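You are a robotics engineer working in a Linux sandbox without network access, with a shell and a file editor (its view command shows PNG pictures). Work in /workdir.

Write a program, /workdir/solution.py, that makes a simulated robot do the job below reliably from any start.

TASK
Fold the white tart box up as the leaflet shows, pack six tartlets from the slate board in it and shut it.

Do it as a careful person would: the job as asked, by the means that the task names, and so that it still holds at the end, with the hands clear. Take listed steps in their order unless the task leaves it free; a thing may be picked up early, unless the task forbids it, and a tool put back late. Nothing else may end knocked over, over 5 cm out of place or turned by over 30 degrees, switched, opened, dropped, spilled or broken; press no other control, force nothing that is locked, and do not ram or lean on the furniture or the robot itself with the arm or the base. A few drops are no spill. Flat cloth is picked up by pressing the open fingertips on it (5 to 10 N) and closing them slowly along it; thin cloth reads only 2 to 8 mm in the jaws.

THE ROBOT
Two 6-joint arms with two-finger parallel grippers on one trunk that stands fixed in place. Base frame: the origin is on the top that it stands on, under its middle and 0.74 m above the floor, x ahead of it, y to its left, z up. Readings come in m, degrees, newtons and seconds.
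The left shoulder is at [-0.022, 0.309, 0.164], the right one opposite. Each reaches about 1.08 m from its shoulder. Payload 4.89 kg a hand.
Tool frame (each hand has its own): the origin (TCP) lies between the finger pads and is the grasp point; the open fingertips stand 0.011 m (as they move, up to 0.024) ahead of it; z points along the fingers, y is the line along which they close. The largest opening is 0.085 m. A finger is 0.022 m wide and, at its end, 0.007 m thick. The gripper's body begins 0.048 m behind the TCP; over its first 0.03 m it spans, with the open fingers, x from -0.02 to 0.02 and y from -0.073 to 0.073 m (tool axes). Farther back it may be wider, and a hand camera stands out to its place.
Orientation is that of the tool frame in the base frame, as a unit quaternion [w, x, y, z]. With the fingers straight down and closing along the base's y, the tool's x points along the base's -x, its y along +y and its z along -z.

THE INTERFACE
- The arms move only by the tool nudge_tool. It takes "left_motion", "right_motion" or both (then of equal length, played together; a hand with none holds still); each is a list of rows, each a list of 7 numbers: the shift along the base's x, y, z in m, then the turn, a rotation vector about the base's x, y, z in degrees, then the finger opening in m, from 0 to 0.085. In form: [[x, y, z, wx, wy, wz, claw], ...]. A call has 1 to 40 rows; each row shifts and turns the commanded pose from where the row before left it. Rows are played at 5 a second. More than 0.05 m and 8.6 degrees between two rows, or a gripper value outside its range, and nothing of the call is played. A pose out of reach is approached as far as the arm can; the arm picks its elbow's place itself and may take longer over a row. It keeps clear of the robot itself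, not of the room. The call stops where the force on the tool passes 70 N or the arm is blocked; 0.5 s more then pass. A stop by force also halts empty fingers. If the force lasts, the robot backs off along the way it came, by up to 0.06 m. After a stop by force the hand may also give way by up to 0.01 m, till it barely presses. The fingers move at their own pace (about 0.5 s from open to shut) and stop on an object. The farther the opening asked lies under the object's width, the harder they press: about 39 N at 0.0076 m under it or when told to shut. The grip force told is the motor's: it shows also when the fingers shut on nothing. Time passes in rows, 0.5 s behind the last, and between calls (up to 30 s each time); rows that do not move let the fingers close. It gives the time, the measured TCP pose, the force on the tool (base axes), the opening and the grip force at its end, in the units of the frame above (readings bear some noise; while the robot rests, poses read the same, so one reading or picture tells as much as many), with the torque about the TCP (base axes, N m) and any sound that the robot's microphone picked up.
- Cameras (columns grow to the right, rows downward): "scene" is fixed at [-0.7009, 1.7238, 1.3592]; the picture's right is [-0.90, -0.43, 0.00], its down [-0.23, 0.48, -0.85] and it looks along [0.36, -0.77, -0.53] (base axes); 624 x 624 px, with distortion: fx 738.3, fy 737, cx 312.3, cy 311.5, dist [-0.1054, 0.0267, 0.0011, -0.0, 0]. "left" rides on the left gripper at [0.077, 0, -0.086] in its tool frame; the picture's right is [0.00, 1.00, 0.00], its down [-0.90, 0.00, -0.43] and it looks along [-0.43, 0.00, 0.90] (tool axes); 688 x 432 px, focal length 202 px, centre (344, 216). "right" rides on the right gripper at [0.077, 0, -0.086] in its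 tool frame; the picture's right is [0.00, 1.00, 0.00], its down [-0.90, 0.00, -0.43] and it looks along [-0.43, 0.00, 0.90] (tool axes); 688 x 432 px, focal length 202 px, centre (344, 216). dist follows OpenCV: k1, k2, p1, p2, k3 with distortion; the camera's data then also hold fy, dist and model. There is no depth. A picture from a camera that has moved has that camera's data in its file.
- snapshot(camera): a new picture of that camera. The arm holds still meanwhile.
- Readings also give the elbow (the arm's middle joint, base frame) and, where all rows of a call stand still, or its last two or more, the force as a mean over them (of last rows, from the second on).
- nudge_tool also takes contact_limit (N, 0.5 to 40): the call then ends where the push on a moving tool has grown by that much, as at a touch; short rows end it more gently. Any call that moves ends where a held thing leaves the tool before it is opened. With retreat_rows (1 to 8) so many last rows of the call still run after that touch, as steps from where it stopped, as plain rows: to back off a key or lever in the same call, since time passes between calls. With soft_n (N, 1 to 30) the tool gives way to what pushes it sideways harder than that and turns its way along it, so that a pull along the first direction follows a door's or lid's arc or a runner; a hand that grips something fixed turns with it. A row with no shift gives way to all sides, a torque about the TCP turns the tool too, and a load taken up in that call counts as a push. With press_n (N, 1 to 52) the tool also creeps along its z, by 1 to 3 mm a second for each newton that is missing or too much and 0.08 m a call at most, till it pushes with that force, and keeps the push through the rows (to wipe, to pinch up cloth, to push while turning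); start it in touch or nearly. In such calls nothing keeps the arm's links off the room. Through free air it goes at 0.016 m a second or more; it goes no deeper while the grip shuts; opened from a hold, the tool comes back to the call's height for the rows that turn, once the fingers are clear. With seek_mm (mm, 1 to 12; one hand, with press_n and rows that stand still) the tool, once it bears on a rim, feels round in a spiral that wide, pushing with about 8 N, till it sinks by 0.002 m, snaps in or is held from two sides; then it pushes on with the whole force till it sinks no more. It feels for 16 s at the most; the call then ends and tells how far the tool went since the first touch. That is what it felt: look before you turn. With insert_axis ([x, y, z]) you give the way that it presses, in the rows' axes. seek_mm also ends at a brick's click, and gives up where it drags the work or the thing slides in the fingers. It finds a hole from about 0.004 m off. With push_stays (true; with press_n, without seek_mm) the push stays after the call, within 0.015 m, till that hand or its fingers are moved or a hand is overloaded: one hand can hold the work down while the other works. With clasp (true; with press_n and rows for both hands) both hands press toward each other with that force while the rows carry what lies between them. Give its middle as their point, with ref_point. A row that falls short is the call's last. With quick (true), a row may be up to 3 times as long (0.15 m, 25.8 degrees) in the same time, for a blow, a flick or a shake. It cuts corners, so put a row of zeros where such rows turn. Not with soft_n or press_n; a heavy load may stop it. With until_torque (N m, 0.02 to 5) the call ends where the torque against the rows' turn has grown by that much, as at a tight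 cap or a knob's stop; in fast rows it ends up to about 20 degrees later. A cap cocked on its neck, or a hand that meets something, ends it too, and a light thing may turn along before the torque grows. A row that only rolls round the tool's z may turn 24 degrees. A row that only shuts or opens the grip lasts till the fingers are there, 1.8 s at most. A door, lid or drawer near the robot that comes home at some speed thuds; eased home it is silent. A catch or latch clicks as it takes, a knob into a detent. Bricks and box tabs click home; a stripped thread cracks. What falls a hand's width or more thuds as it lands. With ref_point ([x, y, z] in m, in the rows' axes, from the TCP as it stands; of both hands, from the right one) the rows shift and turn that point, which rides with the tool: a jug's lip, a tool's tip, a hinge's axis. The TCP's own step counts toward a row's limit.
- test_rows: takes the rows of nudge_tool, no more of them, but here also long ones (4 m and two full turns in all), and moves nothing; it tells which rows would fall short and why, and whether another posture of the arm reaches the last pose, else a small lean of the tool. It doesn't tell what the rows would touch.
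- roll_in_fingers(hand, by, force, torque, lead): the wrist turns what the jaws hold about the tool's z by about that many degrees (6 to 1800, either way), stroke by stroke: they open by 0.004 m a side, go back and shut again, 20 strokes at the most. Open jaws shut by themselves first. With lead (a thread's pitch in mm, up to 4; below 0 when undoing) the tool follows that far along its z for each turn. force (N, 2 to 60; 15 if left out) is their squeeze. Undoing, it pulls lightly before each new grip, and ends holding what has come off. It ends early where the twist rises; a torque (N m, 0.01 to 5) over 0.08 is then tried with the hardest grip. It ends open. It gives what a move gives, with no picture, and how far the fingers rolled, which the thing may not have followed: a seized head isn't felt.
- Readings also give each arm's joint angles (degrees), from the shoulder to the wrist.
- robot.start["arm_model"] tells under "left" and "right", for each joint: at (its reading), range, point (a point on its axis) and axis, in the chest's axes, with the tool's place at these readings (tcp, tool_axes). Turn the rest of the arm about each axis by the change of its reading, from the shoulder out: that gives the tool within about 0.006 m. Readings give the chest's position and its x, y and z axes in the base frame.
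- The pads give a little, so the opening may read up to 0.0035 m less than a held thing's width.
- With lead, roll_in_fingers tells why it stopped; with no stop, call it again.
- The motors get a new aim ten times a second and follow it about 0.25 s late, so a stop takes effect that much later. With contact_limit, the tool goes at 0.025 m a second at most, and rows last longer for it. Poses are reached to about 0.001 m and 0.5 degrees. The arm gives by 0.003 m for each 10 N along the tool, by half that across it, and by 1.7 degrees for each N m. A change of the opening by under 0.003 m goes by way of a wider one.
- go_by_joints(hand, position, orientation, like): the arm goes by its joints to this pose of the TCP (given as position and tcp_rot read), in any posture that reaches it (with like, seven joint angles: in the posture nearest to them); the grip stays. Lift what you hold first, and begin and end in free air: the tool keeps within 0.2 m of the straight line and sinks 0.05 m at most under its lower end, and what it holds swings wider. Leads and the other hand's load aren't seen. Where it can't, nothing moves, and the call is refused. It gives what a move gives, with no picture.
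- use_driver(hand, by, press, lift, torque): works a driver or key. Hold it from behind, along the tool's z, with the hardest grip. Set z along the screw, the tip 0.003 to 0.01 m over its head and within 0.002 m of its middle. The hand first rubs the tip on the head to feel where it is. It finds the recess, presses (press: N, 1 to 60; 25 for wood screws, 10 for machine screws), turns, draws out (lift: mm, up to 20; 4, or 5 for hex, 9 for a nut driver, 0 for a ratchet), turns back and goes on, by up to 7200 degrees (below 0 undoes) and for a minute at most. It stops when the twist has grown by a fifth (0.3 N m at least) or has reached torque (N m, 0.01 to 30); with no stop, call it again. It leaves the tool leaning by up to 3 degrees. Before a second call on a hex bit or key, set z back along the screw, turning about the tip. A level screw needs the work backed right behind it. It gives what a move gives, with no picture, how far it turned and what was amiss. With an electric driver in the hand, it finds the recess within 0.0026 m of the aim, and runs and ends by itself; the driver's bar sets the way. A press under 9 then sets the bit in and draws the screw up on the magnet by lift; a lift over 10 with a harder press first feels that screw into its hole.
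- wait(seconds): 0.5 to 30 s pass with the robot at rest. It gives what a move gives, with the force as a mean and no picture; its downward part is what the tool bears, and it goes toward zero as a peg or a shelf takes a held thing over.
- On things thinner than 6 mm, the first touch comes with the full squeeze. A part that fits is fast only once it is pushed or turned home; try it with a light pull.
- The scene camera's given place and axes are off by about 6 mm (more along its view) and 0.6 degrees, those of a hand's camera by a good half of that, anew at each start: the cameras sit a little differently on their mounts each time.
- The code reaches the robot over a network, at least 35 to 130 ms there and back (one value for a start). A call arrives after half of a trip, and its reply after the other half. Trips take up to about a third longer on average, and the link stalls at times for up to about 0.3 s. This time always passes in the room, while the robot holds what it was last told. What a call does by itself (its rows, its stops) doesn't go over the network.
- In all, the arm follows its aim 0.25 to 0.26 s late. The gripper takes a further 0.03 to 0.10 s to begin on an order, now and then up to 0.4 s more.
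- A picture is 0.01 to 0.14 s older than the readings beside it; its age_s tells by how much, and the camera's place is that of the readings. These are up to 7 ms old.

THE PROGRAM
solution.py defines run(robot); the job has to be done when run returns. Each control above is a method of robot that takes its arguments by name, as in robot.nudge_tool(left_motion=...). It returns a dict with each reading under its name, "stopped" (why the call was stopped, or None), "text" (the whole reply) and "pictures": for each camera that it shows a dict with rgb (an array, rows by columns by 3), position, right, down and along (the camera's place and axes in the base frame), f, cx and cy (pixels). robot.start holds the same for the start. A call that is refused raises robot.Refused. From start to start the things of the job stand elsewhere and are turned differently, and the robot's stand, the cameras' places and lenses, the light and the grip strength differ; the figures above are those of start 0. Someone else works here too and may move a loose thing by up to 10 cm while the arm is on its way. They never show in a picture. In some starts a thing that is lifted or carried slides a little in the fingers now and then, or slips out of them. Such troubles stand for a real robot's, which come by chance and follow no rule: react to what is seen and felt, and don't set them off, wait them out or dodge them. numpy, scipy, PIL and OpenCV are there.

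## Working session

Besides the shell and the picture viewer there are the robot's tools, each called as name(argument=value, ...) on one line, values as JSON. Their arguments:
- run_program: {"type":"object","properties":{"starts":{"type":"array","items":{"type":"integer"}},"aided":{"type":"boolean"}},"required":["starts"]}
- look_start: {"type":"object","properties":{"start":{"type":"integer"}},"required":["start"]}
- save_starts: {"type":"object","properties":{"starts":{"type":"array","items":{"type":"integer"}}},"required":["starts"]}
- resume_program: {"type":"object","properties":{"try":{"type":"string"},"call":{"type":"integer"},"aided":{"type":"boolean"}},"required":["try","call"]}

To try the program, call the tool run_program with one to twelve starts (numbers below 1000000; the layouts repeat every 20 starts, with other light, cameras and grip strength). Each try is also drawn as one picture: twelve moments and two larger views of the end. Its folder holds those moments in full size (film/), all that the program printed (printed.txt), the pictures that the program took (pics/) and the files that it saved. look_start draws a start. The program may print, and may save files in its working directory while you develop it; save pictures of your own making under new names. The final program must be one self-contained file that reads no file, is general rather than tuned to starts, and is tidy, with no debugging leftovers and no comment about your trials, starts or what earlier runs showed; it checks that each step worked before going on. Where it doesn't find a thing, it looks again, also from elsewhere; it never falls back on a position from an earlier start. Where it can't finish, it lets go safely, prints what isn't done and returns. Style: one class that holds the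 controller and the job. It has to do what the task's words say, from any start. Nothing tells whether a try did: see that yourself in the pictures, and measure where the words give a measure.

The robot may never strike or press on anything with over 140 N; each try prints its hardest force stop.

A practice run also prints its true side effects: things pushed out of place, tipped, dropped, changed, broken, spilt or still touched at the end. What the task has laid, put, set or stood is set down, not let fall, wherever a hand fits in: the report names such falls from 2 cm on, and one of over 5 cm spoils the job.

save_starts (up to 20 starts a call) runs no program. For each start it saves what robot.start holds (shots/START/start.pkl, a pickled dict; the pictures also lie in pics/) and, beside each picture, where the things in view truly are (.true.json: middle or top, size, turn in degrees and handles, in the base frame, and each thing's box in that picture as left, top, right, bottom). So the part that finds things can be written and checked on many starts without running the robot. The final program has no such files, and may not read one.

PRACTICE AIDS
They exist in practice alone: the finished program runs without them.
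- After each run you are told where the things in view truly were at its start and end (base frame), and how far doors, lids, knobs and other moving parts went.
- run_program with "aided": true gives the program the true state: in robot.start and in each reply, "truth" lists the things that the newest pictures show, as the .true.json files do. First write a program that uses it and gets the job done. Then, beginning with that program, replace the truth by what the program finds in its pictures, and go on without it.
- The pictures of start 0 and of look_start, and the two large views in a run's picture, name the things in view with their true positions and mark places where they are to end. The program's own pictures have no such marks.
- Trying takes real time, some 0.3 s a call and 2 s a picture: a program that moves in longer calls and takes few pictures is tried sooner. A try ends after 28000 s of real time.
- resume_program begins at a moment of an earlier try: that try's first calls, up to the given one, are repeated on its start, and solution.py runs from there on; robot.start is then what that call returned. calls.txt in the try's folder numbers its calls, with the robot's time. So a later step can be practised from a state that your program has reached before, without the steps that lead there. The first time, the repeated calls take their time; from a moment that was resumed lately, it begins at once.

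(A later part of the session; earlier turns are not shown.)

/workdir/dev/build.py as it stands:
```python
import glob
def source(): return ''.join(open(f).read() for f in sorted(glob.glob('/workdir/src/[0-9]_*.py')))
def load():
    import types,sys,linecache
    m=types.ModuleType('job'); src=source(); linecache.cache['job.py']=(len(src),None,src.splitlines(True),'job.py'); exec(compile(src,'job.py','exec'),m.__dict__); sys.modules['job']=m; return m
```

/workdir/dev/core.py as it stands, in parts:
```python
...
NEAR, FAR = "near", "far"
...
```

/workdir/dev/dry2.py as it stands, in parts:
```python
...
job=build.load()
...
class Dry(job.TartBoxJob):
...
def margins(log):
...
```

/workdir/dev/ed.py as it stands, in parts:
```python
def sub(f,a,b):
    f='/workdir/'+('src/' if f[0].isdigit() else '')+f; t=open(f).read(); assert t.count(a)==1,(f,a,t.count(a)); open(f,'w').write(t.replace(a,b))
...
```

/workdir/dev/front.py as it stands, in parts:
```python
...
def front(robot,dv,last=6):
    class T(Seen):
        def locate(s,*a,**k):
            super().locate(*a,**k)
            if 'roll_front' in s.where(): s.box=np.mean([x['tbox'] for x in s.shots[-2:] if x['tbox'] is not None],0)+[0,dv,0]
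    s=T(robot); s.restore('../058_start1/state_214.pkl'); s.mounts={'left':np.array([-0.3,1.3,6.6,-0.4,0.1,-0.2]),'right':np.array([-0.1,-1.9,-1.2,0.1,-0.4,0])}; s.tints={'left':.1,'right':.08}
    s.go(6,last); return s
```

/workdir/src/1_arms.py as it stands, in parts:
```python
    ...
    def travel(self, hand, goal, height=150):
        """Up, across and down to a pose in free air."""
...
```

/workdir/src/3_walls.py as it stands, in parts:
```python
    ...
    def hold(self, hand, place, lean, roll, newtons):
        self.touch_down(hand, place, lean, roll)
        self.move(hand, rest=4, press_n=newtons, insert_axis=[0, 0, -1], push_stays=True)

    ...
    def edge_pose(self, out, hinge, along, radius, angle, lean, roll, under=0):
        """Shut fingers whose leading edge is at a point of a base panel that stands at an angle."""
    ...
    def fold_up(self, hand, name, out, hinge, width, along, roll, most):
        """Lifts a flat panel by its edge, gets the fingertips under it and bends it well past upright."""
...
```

```bash
cd /workdir; cat src/3_walls.py
```

```text
    # ----- Moving and holding the blank -----

    def unturned(self, place, lean, roll):
        """Place, lean and roll that are given along the work frame's axes, in the box frame."""
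        return spin(place, -self.box[2]), spin(lean, -self.box[2]), roll - self.box[2]

    def touch_down(self, hand, place, lean, roll):
        """Sets shut fingers on the card."""
        self.travel(hand, self.at((*place, 13), lean, roll), 110)
        touched = not self.move(hand, self.at((*place, -3), lean, roll), step=2, contact_limit=3)
        self.check(touched, "the fingers do not meet the card")

    def hold(self, hand, place, lean, roll, newtons):
        self.touch_down(hand, place, lean, roll)
        self.move(hand, rest=4, press_n=newtons, insert_axis=[0, 0, -1], push_stays=True)

    def stand_back(self):
        """Takes the far hand off the box, to where it sees it."""
        if self.aim[FAR][2] < 100:
            self.lift(FAR, 70)
        self.travel(FAR, np.array([170, -20, 150, 0, -20, 90, 0.0]))

    def station(self, x, y, yaw):
        """A working place for the box, a little farther out where the leaflet stands behind the mast."""
        return np.array([x + 12.0 * self.mirrored, y, yaw])

    def off_station(self, station, reach=5, swing=2.5):
        return np.linalg.norm(self.box[:2] - station[:2]) > reach or abs(self.box[2] - station[2]) > swing

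    def drag_blank(self, leeway=14):
        """Drags the flat blank under a leaning fingertip to where both hands reach round it."""
        for _ in range(8):
            way = (self.station(103, 195, 0) - self.box)[:2] / 0.85
            if np.linalg.norm(way) < leeway:
                return
            if np.linalg.norm(self.aim[NEAR] - NEAR_PARK) > 1:
                self.travel(NEAR, NEAR_PARK)
            way *= min(1, 90 / np.linalg.norm(way))
            self.touch_down(FAR, *self.unturned((np.clip(170 - self.box[0], 10, 70), -45), (15, 0), 0))
            self.move(FAR, self.shifted(FAR, dz=-4), self.shifted(FAR, *way, -4), step=4, rest=1)
            self.move(FAR, self.shifted(FAR, dz=25), step=10)
            self.box[:2] += 0.85 * way
            self.travel(FAR, np.array([170, 130, 190, 0, 0, 90, 0.0]))
            self.locate(reach=25)
        raise RuntimeError("the blank does not follow the finger")

    def slide(self, station, along=0, by_way_of=()):
        """Takes the box by its right side with the near hand and sets it at a station."""
        for _ in range(3):
            if not self.off_station(station):
                return
            self.stand_back()

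            def astride(opening, height=22):
                return self.at((109.5, along, height), (8, 0), -90, opening)

            self.travel(NEAR, astride(34, 65), 110)
            self.locate()
            self.move(NEAR, astride(34, 65), astride(34), step=15, rest=1)
            self.grip(NEAR, 0)
            path = []
            for goal in (*by_way_of, station):
                for self.box in np.linspace(self.box, goal, 4)[1:]:
                    path.append(astride(0))
            if self.opening(NEAR) > 1.5:
                self.move(NEAR, *path, step=8, turn_step=2, rest=2)
            self.grip(NEAR, 30, rest=1)
            self.lift(NEAR, 50)
            self.locate()
            by_way_of = ()
        self.check(not self.off_station(station, 8, 4), "the box does not follow the hand")

    # ----- Sides, ears and front wall -----

    def edge_pose(self, out, hinge, along, radius, angle, lean, roll, under=0):
        """Shut fingers whose leading edge is at a point of a base panel that stands at an angle."""
        out, (c, s) = np.array(out, float), cs(angle)
        point = (hinge + radius * c + under * s) * out + along * np.abs(out[::-1])
        pose = self.at((*point, HALF_CARD + radius * s - under * c), lean * out, roll)
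        width = attitude(pose)[:, 0]
        pose[:3] += 11 * width * np.sign(width[:2] @ spin(out, self.box[2]))
        return pose

    def catch_edge(self, hand, pose, width, out):
        """Sets the fingertips on the table and against a flat panel's edge. Gives the edge's offset and the height."""
        self.move(hand, raised(pose(width + 7, 0, 2), 10), raised(pose(width + 7, 0, 2), 5), step=20)
        self.settle(hand)
        height, radius = -2.0, width - 3
        for _ in range(5):
            self.move(hand, raised(pose(width + 7, 0, 2), height), step=0.7, rest=2)
            felt = self.force(hand)[2]
            if 1 < felt < 6:
                break
            height += (felt - 3) / 3.5 if felt > 1 else -1
        for _ in range(6):
            self.move(hand, raised(pose(radius, 0, 2), height), step=1.5, rest=2)
            felt = self.force(hand)[:2] @ out
            if abs(felt - 10) < 2.5:
                return radius + felt / 2.3 - width, height
            radius -= np.clip((10 - felt) / 2.5, -2, 3)
        raise RuntimeError("the fingers do not catch the card's edge")

    def fold_up(self, hand, name, out, hinge, width, along, roll, most):
        """Lifts a flat panel by its edge, gets the fingertips under it and bends it well past upright."""
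        out, offset = np.array(out), 0

        def pose(radius, angle, lean, under=0):
            return self.edge_pose(out, hinge + offset, along, radius, angle, lean, roll, under)

        self.locate()
        if self.folds[name] < 8:
            offset, height = self.catch_edge(hand, pose, width, out)
            self.move(hand, *[raised(pose(width - 7.4, angle, min(15, 2 + 0.6 * angle)), height)
                              for angle in (0, 8, 14, 20, 26, 32, 38, 44)], step=2, rest=2)
            self.move(hand, raised(pose(width + 1, 20, 10), -2), raised(pose(width + 7, 0, 8), 3), step=4)
            offset = 0
            self.confirm({name: 15}, 7)
        else:
            self.move(hand, raised(pose(width + 9, 0, 8), 3), step=10, rest=1)
        self.move(hand, raised(pose(width - 7, 0, 10), 3), step=3, rest=2)
        offset = -1
        self.move(hand, *[pose(width - 5 - angle / 10, angle, 12) for angle in (10, 20, 30, 40)], step=2.5, rest=2)
        self.move(hand, *[pose(radius, angle, 10) for radius, angle in ((36, 50), (35, 60), (34, 70), (33, 85))],
                  *[pose(32, angle, 8, HALF_CARD) for angle in np.linspace(105, most, 4)], step=3)
        self.move(hand, rest=35 if most > 130 else 10)
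        rest = most / 2
        self.move(hand, *[pose(35, angle, 8, HALF_CARD) for angle in np.linspace(most - 17, rest, 4)],
                  raised(pose(45, rest - 4, 8), 30), raised(pose(45, rest - 4, 8), 70), step=8, rest=1)

    def fold_side(self, side):
        if self.folds["right side"] < 45:
            self.drag_blank()
        elif side < 0:
            self.slide(self.station(106, 195, 0), 10)
        along, roll = (10 + max(-self.box[2] - 10, 0) / 2, 0) if side > 0 else (-22, -180)
        self.stand_back()
        self.travel(NEAR, raised(self.edge_pose((side, 0), 106.5, along, 52, 0, 2, roll), 70), 120)
        self.hold(FAR, (0 if side > 0 else 20, -58), spin((14, -28), -self.box[2]), 90 - self.box[2], 42)
        self.fold_up(NEAR, named(side, "side"), (side, 0), 106.5, 45.2, along, roll, 147)
        self.confirm({named(side, "side"): 83}, 11)

    def ear_pose(self, side, end, angle, returning=False):
        """One finger behind an ear that stands at an angle; the other stays outside the side wall."""
        lean = [np.interp(angle, [0, 30, 60, 90, 150], column) for column in zip(*EAR_LEANS[side, end])]
        roll = 90 if (side, end) == (1, -1) else -90
        axes, (c, s) = attitude([0, 0, 0, *lean, roll]), cs(angle)
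        finger, rise = -side * np.sign(axes[0, 1]), -30 / axes[2, 2]
        corners = np.array([axes @ [x, finger * y, -z] for x in (-11, 11)
                            for y, z in ((0, 0), (7, 0), (12, 8), (12, rise), (0, rise))])[:, :2]
        along, behind = np.array([-side * s, end * c]), np.array([side * c, end * s])
        depth = corners @ behind
        touch = np.average(corners, axis=0, weights=np.exp(-(depth - depth.min()) / 2))
        tip = (np.array([106.5 * side, 78.2 * end]) + along * (np.interp(angle, [90, 150], [30, 36]) - touch @ along)
               + behind * (HALF_CARD - depth.min()))
        outside = 112 if returning else np.interp(angle, [115, 150], [126, 109.5])
        opening = max(outside - side * tip[0], 0) * np.clip(angle / 35 - 1, 0, 1)
        return self.at((*tip, 14), lean, roll, opening, finger)

    def fold_ear(self, name, side, end):
        hand = FAR if (side, end) == (1, -1) else NEAR
        if (side, end) == (-1, 1):
            self.slide((130, 174, 19), 10, [(132, 195, 5)])
        else:
            self.slide((110, 205, -10), -10, [(132, 195, 5)] if self.box[2] > 5 else [])
        if hand == FAR:
            self.stand_back()
            self.hold(NEAR, (-50, 20), (10, -20), 45, 20)
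        self.travel(hand, raised(self.ear_pose(side, end, -36), 60), 110)
        if hand == NEAR and self.aim[FAR][2] > 60:
            self.hold(FAR, *(((40, -50), (0, -30), 90) if (side, end) == (-1, 1) else ((70, -105), (10, -30), 180)), 20)
        self.locate()
        self.move(hand, raised(self.ear_pose(side, end, -36), 45), self.ear_pose(side, end, -36), step=10)
        self.move(hand, *[self.ear_pose(side, end, angle) for angle in range(-20, 91, 10)], step=6, rest=2)
        self.move(hand, *[self.ear_pose(side, end, angle) for angle in np.linspace(100, 165, 7)], step=4, rest=6)
        self.move(hand, *[self.ear_pose(side, end, angle, True) for angle in (150, 135, 120, 110, 100, 90, 80, 74)],
                  raised(self.ear_pose(side, end, 74, True), 65), step=8, rest=1)
        self.folds[name] = 85
        self.folds[named(side, "side")] = 77

    def look_from_above(self):
        self.stand_back()
        if self.aim[NEAR][2] < 60:
            self.lift(NEAR)
        self.travel(NEAR, self.at((10, -62, 140), (0, 0), -90))

    def fold_ears(self):
        ears = {named(side, "back ear" if end > 0 else "front ear"): (side, end) for side, end in EAR_LEANS}
        for name, (side, end) in ears.items():
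            if self.folds[name] < 73:
                self.fold_ear(name, side, end)
        self.look_from_above()
        self.confirm(dict.fromkeys(ears, 87), 14)

    def crease_front(self):
        """With the front wall pinned down, bends its inner wall over, so that fingers can take it."""
        self.hold(NEAR, (45, -99), (22, 6), -90, 42)
        self.travel(FAR, raised(self.edge_pose((0, -1), 133.4, 12, 50, 0, 2, 90), 70), 120)
        self.fold_up(FAR, "inner", (0, -1), 133.4, 43.4, 12, 90, 118)
        self.folds["top"] = 8
        self.confirm({"inner": 50}, 14)
        self.stand_back()
        self.lift(NEAR, 70)

    def lift_front(self):
        """Takes the inner wall between the fingers and lifts the front wall off the table by it."""
        def pose(angle, opening, out=0):
            axes, shift = panel_frames({"front": angle, "top": 5, "inner": 52 - angle / 5})["inner"]
            return self.at(axes @ [0, -155 - out, HALF_CARD] + shift, (0, 0.8 * angle - 33), 180, opening)

        self.travel(FAR, pose(0, 26, 65), 130)
        self.move(FAR, pose(0, 26, 45), step=10, rest=1)
        self.locate()
        self.move(FAR, pose(0, 26, 35), pose(0, 26), step=8, rest=1)
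        self.grip(FAR, 0)
        self.check(1.5 < self.opening(FAR) < 6, "the fingers miss the inner wall")
        self.move(FAR, *[pose(angle, 0) for angle in range(10, 71, 10)], step=5, turn_step=4, rest=4)
        self.move(FAR, pose(55, 0), pose(38, 0), step=8, turn_step=6)
        self.grip(FAR, 26, rest=1)
        self.move(FAR, pose(38, 26, 40), step=12)
        self.folds.update(front=33, inner=46)

    def roll_front(self):
        """One finger swings the wall up and turns its inner wall down over the ears; the other then backs the wall."""
        def pose(v, z, lean, outer=0):
            return self.at((np.interp(v, [-112, -80], [0, -38]), v, z), (0, -lean), 180,
                           (v - outer) / cs(lean)[0] if outer else 0, -1)

        def sweep(*path, step=3):
            self.move(FAR, *[pose(*point) for point in path], step=step, rest=1)

        def behind(radius, angle, lean):
            (c, s), (c_lean, s_lean) = cs(angle), cs(lean)
            return -81.5 - radius * c - 10 * c_lean, HALF_CARD + radius * s - 7 * s_lean, lean

        self.move(FAR, pose(-165, 90, 15), pose(-160, 20, 28), step=15)
        self.locate()
        sweep(behind(62, 18, 28), behind(46, 25, 28), behind(44, 45, 28), behind(44, 65, 24), behind(44, 90, 18), step=4)
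        sweep((-89, 53, 15), (-80, 60, 10), (-70, 60, 5), (-65, 53, 0))
        sweep((-63, 54, -5, -110), (-61, 51, 14, -108), (-58, 45, 14, -86))
        for point in ((-56, 36, 7), (-55, 28, 2), (-57, 21, 0), (-61, 15, 0), (-66, 11, 0), (-74.5, 9, 0)):
            sweep((*point, -84), step=2)
        self.check(self.opening(FAR) < 19, "the inner wall does not go down")

    def lock_front(self):
        """While the far hand keeps the roll together, the near hand presses it down till its tabs click home."""
        def above(height):
            return self.at((88, -80, height), (20, 20), -45)

        self.lift(NEAR, 70)
        self.move(NEAR, above(80), above(66), step=25)
        self.settle(NEAR)
        self.heard = ""
        for height in (44, 41, 38, 36, 34, 32, 30, 28):
            self.move(NEAR, above(height), step=2, rest=3)
            if self.force(NEAR)[2] > (45 if "click" in self.heard else 58):
                break
        self.check("click" in self.heard, "the tabs do not click")
        self.move(NEAR, above(75), self.at((65, 40, 120), (28, 0), 0), step=20)
        self.grip(FAR, 26, rest=1)
        self.lift(FAR, 70)

    def fold_front(self):
        self.slide((130, 205, 0))
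        self.stand_back()
        if self.folds["inner"] < 36:
            self.crease_front()
        self.hold(NEAR, (65, 40), (28, 0), 0, 42)
        if self.folds["front"] < 20:
            self.lift_front()
        self.roll_front()
        self.lock_front()
        self.folds.update({name: 88.0 for name in PANELS if name.endswith(("side", "ear", "top", "inner"))})
        self.confirm({"front": 90}, 6)
```

```bash
cd /workdir; cat src/4_lid.py; cat dev/dry2.py; cat dev/front.py; cat dev/lg.sh dev/last.sh dev/ed.py
```

```text
    # ----- Back wall, lid, wings and flap -----

    def wall_pose(self, hand, opening=0, height=14, tilt=0):
        """Fingers astride the front wall, with the box tilted about that wall's foot."""
        along, lean, roll = WALL_GRIP[hand]
        axes = turn((1, 0, 0), tilt)
        return self.at(axes @ [0, 4.8, height] + [along, -83, 0],
                       *lean_and_roll(axes @ attitude([0, 0, 0, *lean, roll]), roll), opening)

    def take_wall(self, hand, height=14):
        self.travel(hand, self.wall_pose(hand, 30, 70), 110)
        self.locate()
        self.move(hand, self.wall_pose(hand, 30, 60), self.wall_pose(hand, 30, height), step=12, rest=1)
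        self.grip(hand, 0)
        self.check(7 < self.opening(hand) < 12, "the fingers miss the front wall")

    def leave_wall(self, hand):
        self.grip(hand, 28, rest=1)
        self.move(hand, self.wall_pose(hand, 28, 84), step=15)

    def carry(self, hand, *stations):
        path = []
        for station in stations:
            for self.box in np.linspace(self.box, station, 3)[1:]:
                path.append(self.wall_pose(hand))
        self.move(hand, *path, step=10, turn_step=2, rest=2)

    def panel_pose(self, panel, folds, point, lean, roll, opening, finger=0, twist=0):
        """Fingers that reach along a panel from the flap's end and close across it, at a point of the flat blank."""
        axes, shift = panel_frames({**self.folds, **folds})[panel]
        c, s = cs(lean)
        along, across = np.array([-s, -c, 0]), -UP if abs(roll) < 90 else UP
        tool = axes @ turn((0, 1, 0), twist) @ np.column_stack([np.cross(across, along), across, along])
        return self.at(axes @ np.array(point, float) + shift, *lean_and_roll(tool, roll), opening, finger)

    def slot_pose(self, side, tilt, back, lid, lean, along=215, opening=10, out=0):
        """Fingers that take a flat wing loosely between them from its side."""
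        point = side * (np.interp(lean, [15, 60], [124, 113]) + out), along, HALF_CARD
        return self.panel_pose(named(side, "wing"), {"base": tilt, "back": back, "lid": lid}, point,
                               side * lean, 0 if side > 0 else -180, opening)

    def wing_pose(self, side, angle, opening=0, out=0):
        name = named(side, "wing")
        return self.panel_pose(name, {name: angle}, (126 * side, 241 + out, HALF_CARD), 18 * side,
                               0 if side > 0 else -180, opening)

    def raise_lid(self):
        """Tilts the box to get at a wing, swings the lid up by it, and leaves each hand holding a wing."""
        side = 1 if self.mirrored else -1
        hand, other = (FAR, NEAR) if self.mirrored else (NEAR, FAR)
        self.take_wall(FAR)
        self.folds.update(top=84, inner=95)
        self.carry(FAR, (155, 130, 4), (180 if self.mirrored else 157, 75, 2))
        if self.mirrored:
            self.leave_wall(FAR)
            self.travel(FAR, np.array([330, -120, 250, 0, 0, 90, 60.0]))
            self.take_wall(NEAR)
        self.carry(other, LID_START[self.mirrored])
        self.move(other, *[self.wall_pose(other, tilt=tilt) for tilt in (7, 14, 21, 28)], turn_step=4, rest=2)
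        first = 28, -17, -10, 90
        beside = self.slot_pose(side, *first, opening=60, out=46)
        self.travel(hand, np.array([380 if self.mirrored else 20, 140, 300, 0, 0, beside[5], 60]), 300)
        self.move(hand, raised(beside, 80), beside, rest=1)
        self.settle(hand)
        self.move(hand, self.slot_pose(side, *first, opening=60), step=12, rest=1)
        self.grip(hand, 10, rest=1)
        path = (21, -4, -3, 90), (14, 8, 4, 88), (7, 18, 8, 85), (0, 28, 10, 80), (0, 45, 10, 70)
        self.play({hand: [self.slot_pose(side, *point) for point in path],
                   other: [self.wall_pose(other, tilt=point[0]) for point in path]}, step=10, turn_step=5)
        paths = {hand: [], other: []}
        for self.box, point in zip(np.linspace(self.box, LID_STATION[self.mirrored], 5)[1:],
                                   ((54, 10, 58, 222), (61, 9, 45, 229), (65, 8, 30, 235), (66, 7, 18, 241))):
            paths[hand].append(self.slot_pose(side, 0, *point))
            paths[other].append(self.wall_pose(other))
        self.play(paths, step=10, turn_step=5)
        self.folds.update(back=66, lid=7)
        self.move(hand, self.wing_pose(side, 0, 10), self.wing_pose(side, 0), step=8, rest=2)
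        self.check(1.5 < self.opening(hand) < 6, "the lid has not come up")
        self.leave_wall(other)
        self.move(other, self.at((-70 * side, 30, 180), (0, 0), WALL_GRIP[other][2], 50))
        self.travel(other, self.wing_pose(-side, 0, 50, 60), 250)
        self.move(other, self.wing_pose(-side, 0, 50), step=12, rest=1)
        self.grip(other, 0)
        self.check(1.5 < self.opening(other) < 6, "the fingers miss the second wing")
        self.box = np.array(LID_STATION[False], float)
        self.folds.update(back=75, lid=10)
        self.play({FAR: [self.wing_pose(1, 0)], NEAR: [self.wing_pose(-1, 0)]}, step=4, turn_step=1.5, rest=1)

    def pinch_pose(self, side, angle, wider=0, out=0):
        """One fingertip's corner on the outside of a wing that stands at an angle, the other behind the lid."""
        deep = (side < 0) * np.clip((angle - 125) / 45, 0, 1)
        lean, twist = 32 + 18 * deep, np.interp(angle, [120, 140, 170], [28, 25, 0])
        (c, s), (c_twist, s_twist) = cs(angle), cs(twist)
        across, inward = np.array([s_twist, c_twist]), np.array([-c_twist, s_twist])
        radius = np.interp(angle, [105, 135, 170], [29, 33, 35]) + 15 * deep
        corner = min(radius, 35.5) * np.array([c, s]) + HALF_CARD * np.array([s, -c]) + max(radius - 35.5, 0) * inward
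        opening = (corner[1] + HALF_CARD + np.interp(angle, [38, 75, 95], [10, 5, 0])) / c_twist
        middle = corner - across * opening / 2 - inward * 11 * cs(lean)[0]
        point = side * (103 + middle[0] + 0.3 * out), 240 - 18 * deep + out, HALF_CARD + middle[1]
        return self.panel_pose("lid", {}, point, side * lean, 0 if side > 0 else -180, max(opening + wider, 0),
                               twist=side * twist)

    def fold_wing(self, side):
        """Turns the held wing in, then pinches it flat on the lid so that its crease keeps the bend."""
        hand = FAR if side > 0 else NEAR
        self.move(hand, *[self.wing_pose(side, angle) for angle in np.linspace(0, 114, 16)[1:]], rest=2)
        self.move(hand, *[self.wing_pose(side, angle) for angle in (100, 86, 72, 58)], rest=1)
        self.grip(hand, 24, rest=1)
        self.move(hand, self.wing_pose(side, 58, 24, 80), self.pinch_pose(side, 38, 4, 80), step=20, rest=1)
        self.move(hand, self.pinch_pose(side, 38, 4), step=12, rest=1)
        for angles in ((50, 62, 75, 85, 95), (105, 120), (135, 150, 160, 170)):
            self.move(hand, *[self.pinch_pose(side, angle) for angle in angles], step=3, turn_step=3, rest=2)
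        self.move(hand, self.pinch_pose(side, 176, -10), rest=8)
        self.check(6 < self.opening(hand) < 12, "a wing does not fold")
        self.folds[named(side, "wing")] = 170

    def flap_pose(self, angle, opening=0, out=0, lean=-10):
        return self.panel_pose("flap", {"flap": angle}, (55, 294 + out, HALF_CARD), lean, 180, opening)

    def fold_wings(self):
        self.fold_wing(1)
        self.move(FAR, *[self.pinch_pose(1, angle) for angle in (170, 150, 135, 120, 105, 90)],
                  self.pinch_pose(1, 72, 6), step=5, turn_step=5, rest=1)
        self.move(FAR, self.pinch_pose(1, 72, 6, 90), step=20)
        self.folds["right wing"] = 96
        self.travel(FAR, self.flap_pose(0, 44, 45, 18), 290)
        self.move(FAR, self.flap_pose(0, 44, 0, 18), step=12, rest=1)
        self.grip(FAR, 0)
        self.check(1.5 < self.opening(FAR) < 6, "the fingers miss the flap")
        self.fold_wing(-1)

    def fold_flap(self):
        """Leans the lid back a little, to make room for the hand, and creases the flap."""
        self.folds.update(back=64, lid=6)
        self.play({NEAR: [self.pinch_pose(-1, 176, -10)], FAR: [self.flap_pose(0, 0, 0, 18)]}, step=6, turn_step=3)
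        self.move(FAR, self.flap_pose(0, 16, 0, 18), self.flap_pose(0, 16), self.flap_pose(0), rest=2)
        self.move(FAR, *[self.flap_pose(angle) for angle in np.linspace(0, 105, 15)[1:]], rest=4)
        self.check(1.5 < self.opening(FAR) < 6, "the flap has left the fingers")
        self.move(FAR, *[self.flap_pose(angle) for angle in np.linspace(105, 54, 8)[1:]], rest=1)
        self.grip(FAR, 24)
        self.move(FAR, self.flap_pose(54, 24, 50), step=15)
        self.folds["flap"] = 54

    # ----- Packing -----

    @staticmethod
    def tart_pose(place, height, roll, tilt, opening):
        """Fingertips at a height over what a tartlet stands on."""
        return hand_pose(place + (height + abs(tilt) / 9) * UP, tilt * np.array(cs(roll)), roll, opening)

    def slot_place(self, slot):
        return np.array([*(self.box[:2] + spin(slot[0], self.box[2])), 2 * HALF_CARD])

    def pick_plan(self, place, others=()):
        """Roll and tilt at which the far hand takes a tartlet, clear of its shoulder, the mast, the walls and the others."""
        def merit(plan):
            roll, tilt = plan
            axis = np.array(cs(roll)) * cs(tilt)[1]
            gaps = [0, np.linalg.norm(place[:2] + 266 * axis - FAR_FOOT) - 280]
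            gaps += [np.linalg.norm(place[:2] + length * axis) - 100 for length in (120, 266)]
            for finger in place[:2] + np.outer((38, -38), cs(roll + 90)):
                gaps += [np.linalg.norm(finger - other[:2]) - 34 for other in others if apart(other, place) > 20]
                gaps.append(abs(max(abs(spin(finger - self.box[:2], -self.box[2])) - (106, 80))) - 16)
            return 3 * min(gaps) - tilt - 0.02 * abs(roll - 30)

        return max(((roll, tilt) for roll in range(-40, 181, 10) for tilt in range(0, 31, 3)), key=merit)

    def take_tartlet(self, place, roll, tilt):
        self.move(FAR, self.tart_pose(place, 6, roll, tilt, self.aim[FAR][6]), step=8, turn_step=6, rest=1)
        self.grip(FAR, 43, rest=3)
        return self.opening(FAR) > 44.3

    def set_tartlet(self, place, roll, tilt, opening):
        self.move(FAR, self.tart_pose(place, 5, roll, tilt, 43), step=3, contact_limit=4)
        self.grip(FAR, opening, rest=2)

    def pack_one(self, place, slot, others):
        """Takes a tartlet to its place in the box. Ends early, with the hand where it is, if the tartlet is not held."""
        roll, tilt = self.pick_plan(place, others)
        set_roll, set_tilt = slot[1] + self.box[2], slot[2]
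        self.travel(FAR, self.tart_pose(place, 55, roll, tilt, 66), 90)
        near = [found for found in self.find_tartlets() if apart(found, place) < 25]
        if not near:
            return
        place = near[0]
        self.move(FAR, self.tart_pose(place, 40, roll, tilt, 66), step=8)
        if not self.take_tartlet(place, roll, tilt):
            return
        if self.spare is None:
            self.spare = place
        elif tilt - set_tilt > 9 and all(apart(other, self.spare) > 60 for other in others):
            new_roll, new_tilt = self.pick_plan(self.spare)
            if not self.move(FAR, self.tart_pose(place, 34, roll, tilt, 43), *[
                    self.tart_pose(self.spare, height, new_roll, tilt, 43) for height in (34, 16)], step=20, carrying=True):
                return
            self.set_tartlet(self.spare, new_roll, tilt, 60)
            place, roll, tilt = self.spare, new_roll, new_tilt
            if not self.take_tartlet(place, roll, tilt):
                return
        goal = self.slot_place(slot)
        gate = goal if self.in_box(place) else self.slot_place([(20, -115)])
        if self.move(FAR, self.tart_pose(place, 36, roll, tilt, 43), *[self.tart_pose(*point, set_roll, set_tilt, 43) for point in (
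                (gate, 62), (goal, 62), (goal, 16))], step=25, rest=1, carrying=True):
            self.set_tartlet(goal, set_roll, set_tilt, 56)

    def tartlets_in_box(self):
        self.travel(FAR, self.at((20, -20, 110), (0, 0), 160, 66), 130)
        self.locate()
        return [found for found in self.find_tartlets() if self.in_box(found)]

    def tartlets_outside(self):
        """Looks from one place after another till it sees a tartlet outside the box."""
        for x, y, roll in ((130, -125, 90), (175, -90, 180), (250, -170, 0), (260, -100, 90)):
            self.travel(FAR, np.array([x, y, 170, 0, 0, roll, 66.0]), 130)
            outside = [found for found in self.find_tartlets() if not self.in_box(found)]
            if outside:
                return outside
        raise RuntimeError("no more tartlets are to be seen")

    def pack(self):
        self.travel(FAR, np.array([200, -20, 280, 0, 0, 160, 66.0]), 280)
        for _ in range(3 * len(PLACES)):
            inside = self.tartlets_in_box()
            free = [slot for slot in PLACES if all(apart(found, self.slot_place(slot)) > 11 for found in inside)]
            astray = [found for found in inside if all(apart(found, self.slot_place(slot)) > 11 for slot in PLACES)]
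            if not free:
                return
            if astray:
                self.pack_one(astray[0], min(free, key=lambda slot: apart(astray[0], self.slot_place(slot))), inside)
            else:
                outside = self.tartlets_outside()
                self.pack_one(min(outside, key=lambda found: (self.pick_plan(found)[1], -found[1])), free[0], outside)
            self.grip(FAR, max(self.aim[FAR][6], 56), rest=0)
        raise RuntimeError("the tartlets do not all get into the box")

    # ----- Shutting -----

    def backrest_pose(self, opening, out=0):
        """The near hand with its rear finger behind the lid."""
        return self.panel_pose("lid", {}, (-66 - 0.77 * out, 222 + 0.64 * out, 0), -50, -180, opening, -1)

    def lid_pose(self, back, lid, lean, opening=75, behind=0, beyond=0):
        """The far hand with its rear fingertip on the outside of the lid, near the flap."""
        axes, shift = panel_frames({"back": back, "lid": lid})["lid"]
        c, s = cs(max(90 - lean, back + lid))
        reach = beyond - np.interp(lid, [40, 60], [24, 32])
        tip = axes @ [35, 280, 0] + shift + reach * np.array([0, c, s]) + behind * np.array([0, s, -c])
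        return self.at(tip, (0, lean), 180, opening, -1)

    def tuck_pose(self, lid, flap, radius, lean):
        """The far hand with its front fingertip on the flap and its rear one on the lid."""
        axes, shift = panel_frames({"back": 90, "lid": lid, "flap": flap})["flap"]
        c, s = cs(flap)
        opening = (radius * s + HALF_CARD * (1 - c)) / cs(90 - lid - lean)[1]
        return self.at(axes @ [35, 280 + radius, 0] + shift, (0, lean), 180, opening, 1)

    def shut(self):
        self.take_wall(FAR, 26)
        self.move(NEAR, self.backrest_pose(30), self.backrest_pose(64), step=2, rest=2)
        self.folds["left wing"] = 103
        self.leave_wall(FAR)
        self.locate()
        self.travel(FAR, self.lid_pose(64, 6, -5, behind=12, beyond=65), 280)
        self.move(FAR, self.lid_pose(64, 6, -5, behind=12), step=12)
        self.move(FAR, self.lid_pose(64, 6, -15, behind=3), self.lid_pose(70, 8, -25), step=5, turn_step=5, rest=1)
        self.grip(NEAR, 85, rest=1)
        self.move(NEAR, self.backrest_pose(85, 100), raised(self.backrest_pose(85, 100), 40), step=20)
        self.move(FAR, *[self.lid_pose(*point) for point in (
            (78, 12, -38), (84, 18, -42), (87, 30, -42), (89, 40, -38), (89, 50, -33), (89, 65, -28))],
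            step=8, turn_step=4, rest=2)
        self.folds.update(back=90, lid=62)
        self.travel(NEAR, self.at((-30, 108, 15), (0, 0), -90), 200)
        self.locate()
        self.move(NEAR, self.at((-30, 94, 15), (0, 0), -90), step=4, rest=2)
        self.move(FAR, self.lid_pose(90, 65, -10, 72), self.lid_pose(90, 65, 5, 66), step=6, turn_step=6, rest=1)
        for path in (((65, 35, 28, 5), (65, 54, 26, 2), (65, 80, 23, -3)), ((67, 100, 21, -8), (69, 120, 20, -14)),
                     ((71, 135, 20, -20),), ((78, 132, 19, -22), (82, 125, 17, -22))):
            self.move(FAR, *[self.tuck_pose(*point) for point in path], step=3, turn_step=3, rest=2)
        self.move(FAR, self.lid_pose(90, 82, -20, 50), self.lid_pose(90, 83, 10, 50), step=3, turn_step=5, rest=2)
        self.move(FAR, self.lid_pose(90, 88, 10, 50), self.lid_pose(90, 91, 10, 50), step=3, rest=3)
        self.play({FAR: [self.shifted(FAR, dz=20), self.shifted(FAR, dz=120)],
                   NEAR: [self.shifted(NEAR, dy=15), self.shifted(NEAR, dy=15, dz=120)]}, step=10, rest=2)
        self.folds.update(back=89, flap=88, lid=92)
        self.travel(FAR, self.at((0, -79, 62), (0, 0), 90), 100)
        self.move(FAR, self.at((0, -79, 45), (0, 0), 90), self.at((0, -79, 37), (0, 0), 90), step=2, rest=3)
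        self.lift(FAR, 110)
        self.folds.update(top=88, inner=92)
        self.confirm({"lid": 92}, 6)

import sys; sys.path.insert(0,'/workdir/dev')
from an import *
import build,inspect
job=build.load()
SH={'base':'base','front':'FW','top':'WT','inner':'IW','back':'BW','lid':'LID','flap':'FL','right side':'RS','left side':'LS','right front ear':'RF','left front ear':'LF','right back ear':'RB','left back ear':'LB','right wing':'RW','left wing':'LW'}
class Dry(job.TartBoxJob):
    def __init__(s,box,mirrored=False):
        s.mirrored=mirrored; s.mirror=np.ones(3); s.arm={NEAR:'left',FAR:'right'}; s.reply={'stopped':None}; s.log=[]; s.box=np.array(box,float); s.folds=dict.fromkeys(job.PANELS,0.); s.heard=''
        s.aim={NEAR:job.NEAR_PARK.copy(),FAR:np.array([170,130,190,0,0,90,0.])}; s.now=dict(s.aim); s.stage=''; s.temp={}; s.spare=None; s.tarts=[np.array([*t,12],float) for t in[(216,-138),(140,-152),(231,-216),(63,-167),(155,-231),(78,-246)]]
        model.LEAFSIDE=-1 if mirrored else 1
    def measured(s,h): return s.now[h].copy()
    def opening(s,h): return 8
    def force(s,h): return np.array([10.,10,3])
    def check(s,*a): pass
    def settle(s,*a): pass
    def locate(s,*a,**k): pass
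    def confirm(s,e,*r): s.folds.update(e)
    def view(s,h): pass
    def fit(s,v,b,*a,**k): return b,0,999
    def find_tartlets(s): return s.tarts
    def pack_one(s,p,*a): super().pack_one(p,*a); s.tarts=[t for t in s.tarts if np.linalg.norm(t[:2]-p[:2])>1]+[s.slot_place(a[0])]
    def take_tartlet(s,*a): super().take_tartlet(*a); return True
    def touch_down(s,h,p,l,r): s.travel(h,s.at((*p,14),l,r),110); s.move(h,s.at((*p,4),l,r))
    def catch_edge(s,hand,pose,w,out): s.move(hand,job.raised(pose(w+7,0,2),-1)); return 0,-1
    def panel_pose(s,panel,folds,*a,**k):
        p=super().panel_pose(panel,folds,*a,**k); s.temp[tuple(np.round(p,3))]=({**s.folds,**folds},s.box.copy()); return p
    def send(s,poses,options):
        fn=[f.function for f in inspect.stack(0)[2:9] if f.function not in('move','play','<module>','<lambda>','run','settle','dry','go')][::-1]
        n=len(next(iter(poses.values())))
        for i in range(1,n):
            for h,p in poses.items(): s.now[h]=p[i]
            key=[s.temp[k] for h in poses if (k:=tuple(np.round(s.now[h],3))) in s.temp]
            if i%2==0 or i==n-1 or key: s.log.append((s.stage+':'+'/'.join(fn[1:3]),list(poses),dict(s.now),key[0] if key else None))
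        s.calls=getattr(s,'calls',0)+1; s.time=getattr(s,'time',0)+n*.2+.4
def margins(log):
    out={}
    for name,hands,now,state in log:
        S={h:sph(h,now[h]) for h in now}; m={}
        for h in hands:
            if S[h] is None: m[h,'ik']=-999
            else: m.update({(h,k):v for k,v in S[h][1].items()})
        if all(S.values()):
            m[hands[0],'NF']=model.gap(S[NEAR][0],S[FAR][0])[0]*1e3-8
            if state:
                C=card.cloud(state[1],{SH[k]:v for k,v in state[0].items()},['BW','LID','FL','LW','RW']); X=np.vstack(list(C.values()))[::3]/1000
                for h in now:
                    P,r,I=S[h][0]; k=I<8; m[h,'armcard']=(np.linalg.norm(P[k][:,None]-X[None],axis=2)-r[k][:,None]).min()*1e3
                m['card','mast']=model.mastgap((X,0*X[:,0],0*X[:,0]))[0]*1e3+10
        for k,v in m.items():
            if v<out.get((name,*k),(999,))[0]: out[(name,*k)]=(round(v),np.round(now.get(k[0],now[FAR])).astype(int).tolist())
    return out
def go(box,mirrored,first=1,last=99,limit=5):
    s=Dry(box,mirrored)
    for i,(name,step) in enumerate(s.steps()):
        if first<=i<=last: s.stage=str(i); step()
    for k,v in margins(s.log).items():
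        if v[0]<limit: print(' ',*k,*v)
    print(box,mirrored,s.calls,'calls',round(s.time),'s'); return s
if __name__=='__main__':
    go((66,167,-11),False,limit=0); go((33,199,12),True,limit=0)
from harness import *
def front(robot,dv,last=6):
    class T(Seen):
        def locate(s,*a,**k):
            super().locate(*a,**k)
            if 'roll_front' in s.where(): s.box=np.mean([x['tbox'] for x in s.shots[-2:] if x['tbox'] is not None],0)+[0,dv,0]
    s=T(robot); s.restore('../058_start1/state_214.pkl'); s.mounts={'left':np.array([-0.3,1.3,6.6,-0.4,0.1,-0.2]),'right':np.array([-0.1,-1.9,-1.2,0.1,-0.4,0])}; s.tints={'left':.1,'right':.08}
    s.go(6,last); return s
#!/bin/bash
# lg.sh run from to
awk "/$2/,/${3:-Traceback}/" /workdir/runs/$1/calls.log | cut -c1-${4:-140}
#!/bin/bash
cd /workdir; tail -n +${1:-1} $(ls -d runs/* | tail -1)/calls.log | sed 's/!! (.*held thing left.*/!!left/; s/<[a-z_]*:[0-9]*//' | cut -c1-${2:-130}
def sub(f,a,b):
    f='/workdir/'+('src/' if f[0].isdigit() else '')+f; t=open(f).read(); assert t.count(a)==1,(f,a,t.count(a)); open(f,'w').write(t.replace(a,b))
def func(f,name,text):
    """replace a method (with its decorators) by text"""
    import re
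    f='/workdir/'+('src/' if f[0].isdigit() else '')+f; t=open(f).read(); m=re.search(r'(    @\w+\n)*    def '+name+r'\(.*?\n(?=\n    (def |@|# -----)|\n*\Z|\n\n\S)',t,re.S); assert m,name
    open(f,'w').write(t[:m.start()]+text.lstrip('\n')+t[m.end():])
```

```bash
cd /workdir; ls runs | tail -12; dev/last.sh 1 150 | head -60; dev/lg.sh 071_start21 "== 6" "== 7" 150 | sed 's/!! (.*held thing left.*/!!left/' | sed -n 1,70p
```

```text
065_start1
066_start1
067_start1
068_start1
069_start1
071_start21
071_start25
071_start29
071_start39
072_start25
073_start25
074_start1
== 6 rolling the front wall (from call 214, 349.7 s)
215 travel  f[97,-201,130] F[0,0,0] w0.0 RS=80 box[110.0, 205.0, -10.1] 
217 travel  n[110,0,81] F[-1,1,-1] w34.4 miss7  
219 travel  n[108,-1,65] F[1,-1,-1] w34.4  
   spot [110.7, 204.2, -10.1] moved [0.7, 0.4, -0.4] err [0.7, -0.8, -0.0] support 139
223 slide  n[109,0,21] F[0,0,-1] w34.4  
224 grip  n[109,0,20] F[0,0,0] w2.7 RS=82 
225 slide  n[109,0,21] F[0,0,0] w2.7 box[129.8, 206.8, 0.0] 
226 grip  n[109,0,22] F[0,0,0] w29.9  
227 lift  n[109,1,72] F[1,0,0] w29.9  
   spot [130.5, 205.9, -0.1] moved [0.5, 0.9, -0.1] err [0.7, -0.7, 0.1] support 167
231 travel  f[40,-218,128] F[0,0,0] w0.0  
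233 travel  n[65,40,89] F[0,0,0] w0.0  
234 travel  n[66,40,13] F[1,1,0] w0.0  
236 touch_down  n[65,40,8] F[0,0,1] w0.0 miss11  !! (left hand): the force on the tool changed by as much as was asked; the c
237 hold  n[65,40,7] F[-6,0,33] w0.0  
238 travel  f[1,-194,96] F[1,1,0] w0.0  
239 travel  f[0,-195,73] F[-1,0,-1] w0.0  
   spot [130.0, 206.7, 0.2] moved [-0.5, 0.8, 0.2] err [-0.2, -0.1, 0.2] support 108
243 catch_edge  f[1,-193,7] F[0,0,0] w0.0  
245 catch_edge  f[2,-194,0] F[0,-1,3] w0.0  
246 catch_edge  f[-1,-187,0] F[0,-12,6] w0.0 miss4  
247 crease_front  f[-2,-186,0] F[-1,-19,8] w0.0 miss6 box[130.8, 208.2, -0.6] 
248 crease_front  f[-2,-177,21] F[-5,-18,5] w0.0 miss6 IW=15 WT=15 box[131.6, 209.6, -0.9] 
249 crease_front  f[-1,-133,30] F[-2,-23,13] w0.0 miss8 IW=26 WT=13 FW=32 box[132.0, 211.8, -1.6] 
250 crease_front  f[0,-193,29] F[0,1,1] w0.0 IW=17 WT=6 FW=14 
251 lift_front  f[0,-172,58] F[0,0,1] w25.7  
   spot [132.6, 212.6, -1.2] moved [2.6, 5.9, -1.4] err [0.6, 1.4, 0.3] support 86
254 lift_front  f[-1,-146,20] F[0,0,-1] w25.7  
255 grip  f[0,-143,21] F[2,7,1] w3.0 IW=34 WT=11 FW=9 box[132.2, 209.6, -1.3] 
256 lift_front  f[1,-91,70] F[1,1,-11] w2.8 IW=25 WT=10 FW=75 BW=2 box[132.4, 208.2, -1.1]t2 
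257 lift_front  f[2,-120,56] F[3,9,-11] w3.3 IW=27 FW=49 
258 grip  f[2,-121,57] F[1,1,-2] w25.8 IW=19 WT=6 FW=48 BW=0 box[133.2, 206.8, -0.6] 
259 lift_front  f[0,-125,95] F[0,1,0] w25.8 IW=17 FW=37 
260 roll_front  f[1,-161,20] F[0,-1,0] w0.0  
   spot [133.2, 208.1, -0.2] moved [0.6, -4.4, 1.0] err [-0.0, 1.3, 0.3] support 88
263 sweep  f[-25,-92,42] F[1,-2,1] w0.0 FW=90 LF=90 RF=90 LS=81 
264 sweep  f[-39,-66,58] F[3,-3,8] w0.0 miss5 IW=31 WT=17 RS=74 FW=101 LF=139 RF=148 LS=72 
265 sweep  f[-39,-72,44] F[0,-3,4] w32.8 WT=11 IW=24 RS=70 FW=100 LF=123 RF=127 LS=68 
266 sweep  f[-39,-69,39] F[0,0,9] w34.8 miss5 WT=16 IW=35 LF=117 RF=122 
267 sweep  f[-39,-68,35] F[-1,1,12] w35.3 miss7 WT=20 IW=44 FW=98 RF=119 
268 sweep  f[-39,-68,32] F[2,2,19] w37.7 miss10 IW=50 LF=122 RF=123 
269 sweep  f[-39,-67,28] F[-1,5,22] w40.6 miss13 IW=53 LF=124 RF=124 LS=71 
270 sweep  f[-38,-68,24] F[-1,4,23] w47.4 miss12 IW=57 RS=73 LF=127 RF=127 LS=73 
271 sweep  f[-39,-73,22] F[-1,5,20] w56.9 miss10 IW=59 
Traceback (most recent call last):
  File "/workdir/dev/harness.py", line 66, in go
    if first<=i<=last: s.mark(f'{i} {name}'); step()
                                              ~~~~^^
  File "job.py", line 823, in fold_front
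    self.roll_front()
    ~~~~~~~~~~~~~~~^^
  File "job.py", line 795, in roll_front
    self.check(self.opening(FAR) < 19, "the inner wall does not go down")
    ~~~~~~~~~~^^^^^^^^^^^^^^^^^^^^^^^^^^^^^^^^^^^^^^^^^^^^^^^^^^^^^^^^^^^
  File "job.py", line 354, in check
    raise RuntimeError(complaint)
RuntimeError: the inner wall does not go down

== 6 rolling the front wall (from call 212, 375.3 s)
213 travel<stand_back:338  f[97,-203,128] F[0,0,0] w0.0  
215 travel<slide:338  n[109,2,87] F[0,0,1] w34.0  
216 travel<slide:342  n[109,2,65] F[1,0,1] w34.0  
   spot [114.9, 205.9, -11.3] moved [-0.5, -0.2, 0.1] err [1.0, -1.1, -0.0] support 146
220 slide<fold_front:605  n[110,0,21] F[1,0,1] w34.0  
221 grip<slide:296  n[110,0,20] F[0,0,0] w2.8 box[116.1, 206.1, -11.1] 
222 slide<fold_front:612  n[110,-1,22] F[0,0,0] w2.8 box[130.9, 204.7, 0.1] 
223 grip<slide:296  n[110,-1,22] F[0,0,0] w29.9  
224 lift<slide:315  n[109,0,72] F[0,0,-1] w29.9  
   spot [132.0, 203.6, -0.2] moved [2.0, -1.4, -0.2] err [1.1, -1.1, -0.3] support 212
228 travel<stand_back:338  f[39,-215,128] F[0,0,0] w0.0  
230 travel<touch_down:338  n[64,40,89] F[1,0,0] w0.1  
231 travel<touch_down:342  n[64,40,14] F[-1,1,0] w0.1  
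233 touch_down<hold:556  n[65,40,8] F[0,0,0] w0.1 miss11  !! (left hand): the force on the tool changed by as much as was asked; the c
234 hold<fold_front:561  n[65,40,7] F[-7,1,34] w0.1  
235 travel<crease_front:338  f[1,-192,96] F[0,-1,0] w0.0  
236 travel<crease_front:342  f[0,-192,69] F[-1,0,0] w0.0  
   spot [131.9, 204.3, -0.1] moved [-0.2, 0.6, 0.1] err [1.0, -0.3, 0.0] support 109
240 catch_edge<crease_front:632  f[0,-193,6] F[0,0,0] w0.0  
242 catch_edge<crease_front:636  f[0,-193,0] F[-2,-3,6] w0.0  
243 catch_edge<crease_front:636  f[0,-193,0] F[0,0,0] w0.0  
244 catch_edge<crease_front:636  f[0,-193,0] F[-1,-1,6] w0.0  
245 catch_edge<crease_front:642  f[0,-186,0] F[1,-15,6] w0.0  
246 catch_edge<crease_front:642  f[0,-186,0] F[0,-11,5] w0.0  
247 crease_front<fold_front:745  f[-1,-186,0] F[0,-17,6] w0.0 miss5 box[131.9, 205.7, -0.5] 
248 crease_front<fold_front:746  f[-2,-177,21] F[-3,-17,5] w0.0 miss5 IW=14 WT=15 box[132.4, 207.7, -1.0] 
249 crease_front<fold_front:748  f[0,-129,27] F[1,-3,3] w0.0 IW=102 WT=12 
250 crease_front<fold_front:749  f[-1,-192,29] F[-1,1,0] w0.0 IW=55 WT=6 
251 lift_front<fold_front:758  f[0,-171,58] F[0,0,-1] w25.6  
   spot [133.3, 207.2, -1.3] moved [1.4, 2.9, -1.2] err [0.6, -0.4, -0.1] support 120
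254 lift_front<fold_front:760  f[0,-147,20] F[-1,1,0] w25.6  
255 grip<lift_front:296  f[0,-146,21] F[-1,1,2] w2.6 IW=53 WT=4 
256 lift_front<fold_front:763  f[0,-93,71] F[0,-3,-1] w2.6 IW=42 WT=5 FW=67 box[132.9, 206.8, -1.2] 
257 lift_front<fold_front:764  f[0,-124,57] F[-1,-1,0] w2.6 IW=46 FW=38 
258 grip<lift_front:296  f[0,-124,57] F[0,0,0] w25.9 FW=32 
259 lift_front<fold_front:766  f[1,-126,96] F[0,0,-1] w25.9  
260 roll_front<fold_front:782  f[-1,-161,20] F[0,1,1] w0.0  
   spot [133.8, 206.4, -1.2] moved [0.6, -0.8, 0.1] err [0.9, -0.3, 0.2] support 103
263 sweep<roll_front:776  f[-24,-92,44] F[2,-3,3] w0.0 IW=50 FW=87 LF=89 RF=89 
264 sweep<roll_front:776  f[-38,-66,55] F[0,-2,5] w0.0 IW=78 WT=10 FW=91 LF=91 
265 sweep<roll_front:776  f[-38,-71,44] F[-1,-1,5] w28.2 IW=97 FW=86 LF=89 
266 sweep<roll_front:776  f[-38,-70,37] F[0,-1,3] w25.9 miss9 WT=13 IW=112 FW=90 LS=83 !!left
267 sweep<roll_front:776  f[-38,-70,32] F[1,0,2] w25.9 miss4 WT=16 IW=117 RS=84 !!left
268 sweep<roll_front:776  f[-38,-70,32] F[2,-2,9] w25.4 miss4  
269 sweep<roll_front:776  f[-38,-77,17] F[-1,-2,19] w10.7 miss8 WT=53 IW=122 RS=87 LS=87 
270 lift<lock_front:315  n[64,39,65] F[-1,0,1] w0.1 miss12 box[133.0, 205.4, -1.3] 
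272 lock_front<fold_front:797  n[88,-81,66] F[0,0,0] w0.1 WT=56 
274 lock_front<fold_front:801  n[88,-80,51] F[-6,2,24] w0.1 miss6 IW=118 WT=61 
275 lock_front<fold_front:801  n[88,-80,49] F[-4,4,25] w0.1 miss7 IW=100 WT=80 box[133.9, 206.4, -1.9]t1  heard: click, click
276 lock_front<fold_front:801  n[89,-80,49] F[-7,3,31] w0.1 miss9  
277 lock_front<fold_front:801  n[89,-80,48] F[-9,3,38] w0.1 miss10 IW=96 WT=85 RS=89 LS=89 
278 lock_front<fold_front:801  n[89,-80,48] F[-8,1,40] w0.1 miss12 IW=92 WT=88 
279 lock_front<fold_front:805  n[66,40,121] F[0,1,0] w0.1  
280 grip<lock_front:296  f[-38,-78,9] F[0,0,0] w26.5 WT=86 
281 lift<lock_front:315  f[-38,-77,78] F[0,0,0] w26.5  
   spot [134.2, 205.8, -1.7] moved [0.4, -0.6, -0.5] err [0.6, -0.3, -0.0] support 258
   confirm {'front': (88.6, 89.3)} [0.5, -0.2, -0.1]
== 7 raising the back wall and lid (from call 284, 502.8 s)
```

```bash
cd /workdir; cat > /tmp/t.py <<'E'
import sys; sys.path.insert(0,'/workdir/dev')
from dry2 import *
from an import *
raised=job.raised
for u,lean,roll,fu in ((65,(22,6),-90,10),(70,(25,6),-90,10),(70,(25,8),-90,20),(60,(28,8),-90,5)):
    s=Dry((130,205,0),False); s.stage='6'
    s.aim[NEAR]=np.array([240,205,120,8,0,-90,30.]); s.aim[FAR]=np.array([170,-20,150,0,-20,90,0.]); s.now=dict(s.aim)
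    s.hold(NEAR,(u,-99),lean,roll,42)
    s.travel(FAR, raised(s.edge_pose((0,-1),133.4,fu,50,0,2,90),70),120)
    s.fold_up(FAR,"inner",(0,-1),133.4,43.4,fu,90,118)
    print(u,lean,roll,fu,{k[1:]:v[0] for k,v in margins(s.log).items() if v[0]<25 and 'fold_up' in k[0] or v[0]<5})
E
python /tmp/t.py
```

```text
65 (22, 6) -90 10 {('far', 'mast'): 1}
70 (25, 6) -90 10 {('far', 'mast'): 1}
70 (25, 8) -90 20 {}
60 (28, 8) -90 5 {('far', 'mast'): -4}
```

```bash
cd /workdir; sed -i "s/if v\[0\]<25 and 'fold_up' in k\[0\] or v\[0\]<5/if v[0]<20/" /tmp/t.py; sed -i 's/{k\[1:\]:v\[0\]/{k:v[0]/' /tmp/t.py; python /tmp/t.py
```

```text
65 (22, 6) -90 10 {('6:', 'far', 'mast'): 1, ('6:', 'far', 'NF'): 14, ('6:catch_edge', 'far', 'mast'): 1}
70 (25, 6) -90 10 {('6:touch_down', 'near', 'leaf'): 16, ('6:', 'near', 'leaf'): 16, ('6:', 'far', 'mast'): 1, ('6:', 'far', 'NF'): 19, ('6:catch_edge', 'far', 'mast'): 1}
70 (25, 8) -90 20 {('6:touch_down', 'near', 'leaf'): 16, ('6:', 'near', 'leaf'): 16, ('6:', 'far', 'mast'): 11, ('6:', 'far', 'NF'): 16, ('6:catch_edge', 'far', 'mast'): 11}
60 (28, 8) -90 5 {('6:', 'far', 'mast'): -4, ('6:catch_edge', 'far', 'mast'): -4}
```

```bash
cd /workdir; python - <<'E'
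import sys; sys.path.insert(0,'dev')
from ed import *
sub('3_walls.py','self.hold(NEAR, (45, -99), (22, 6), -90, 42)','self.hold(NEAR, (65, -99), (22, 6), -90, 42)')
E
cat solution.py; cat dev/exp.py; cat > dev/exp.py <<'E'
from front import *
front(robot,0,6)
E
```

```text
import sys; sys.path.insert(0,'/workdir/dev')
from harness import *
def run(robot): exec(open('/workdir/dev/exp.py').read(),dict(globals(),robot=robot))
from front import *
front(robot,2)
```

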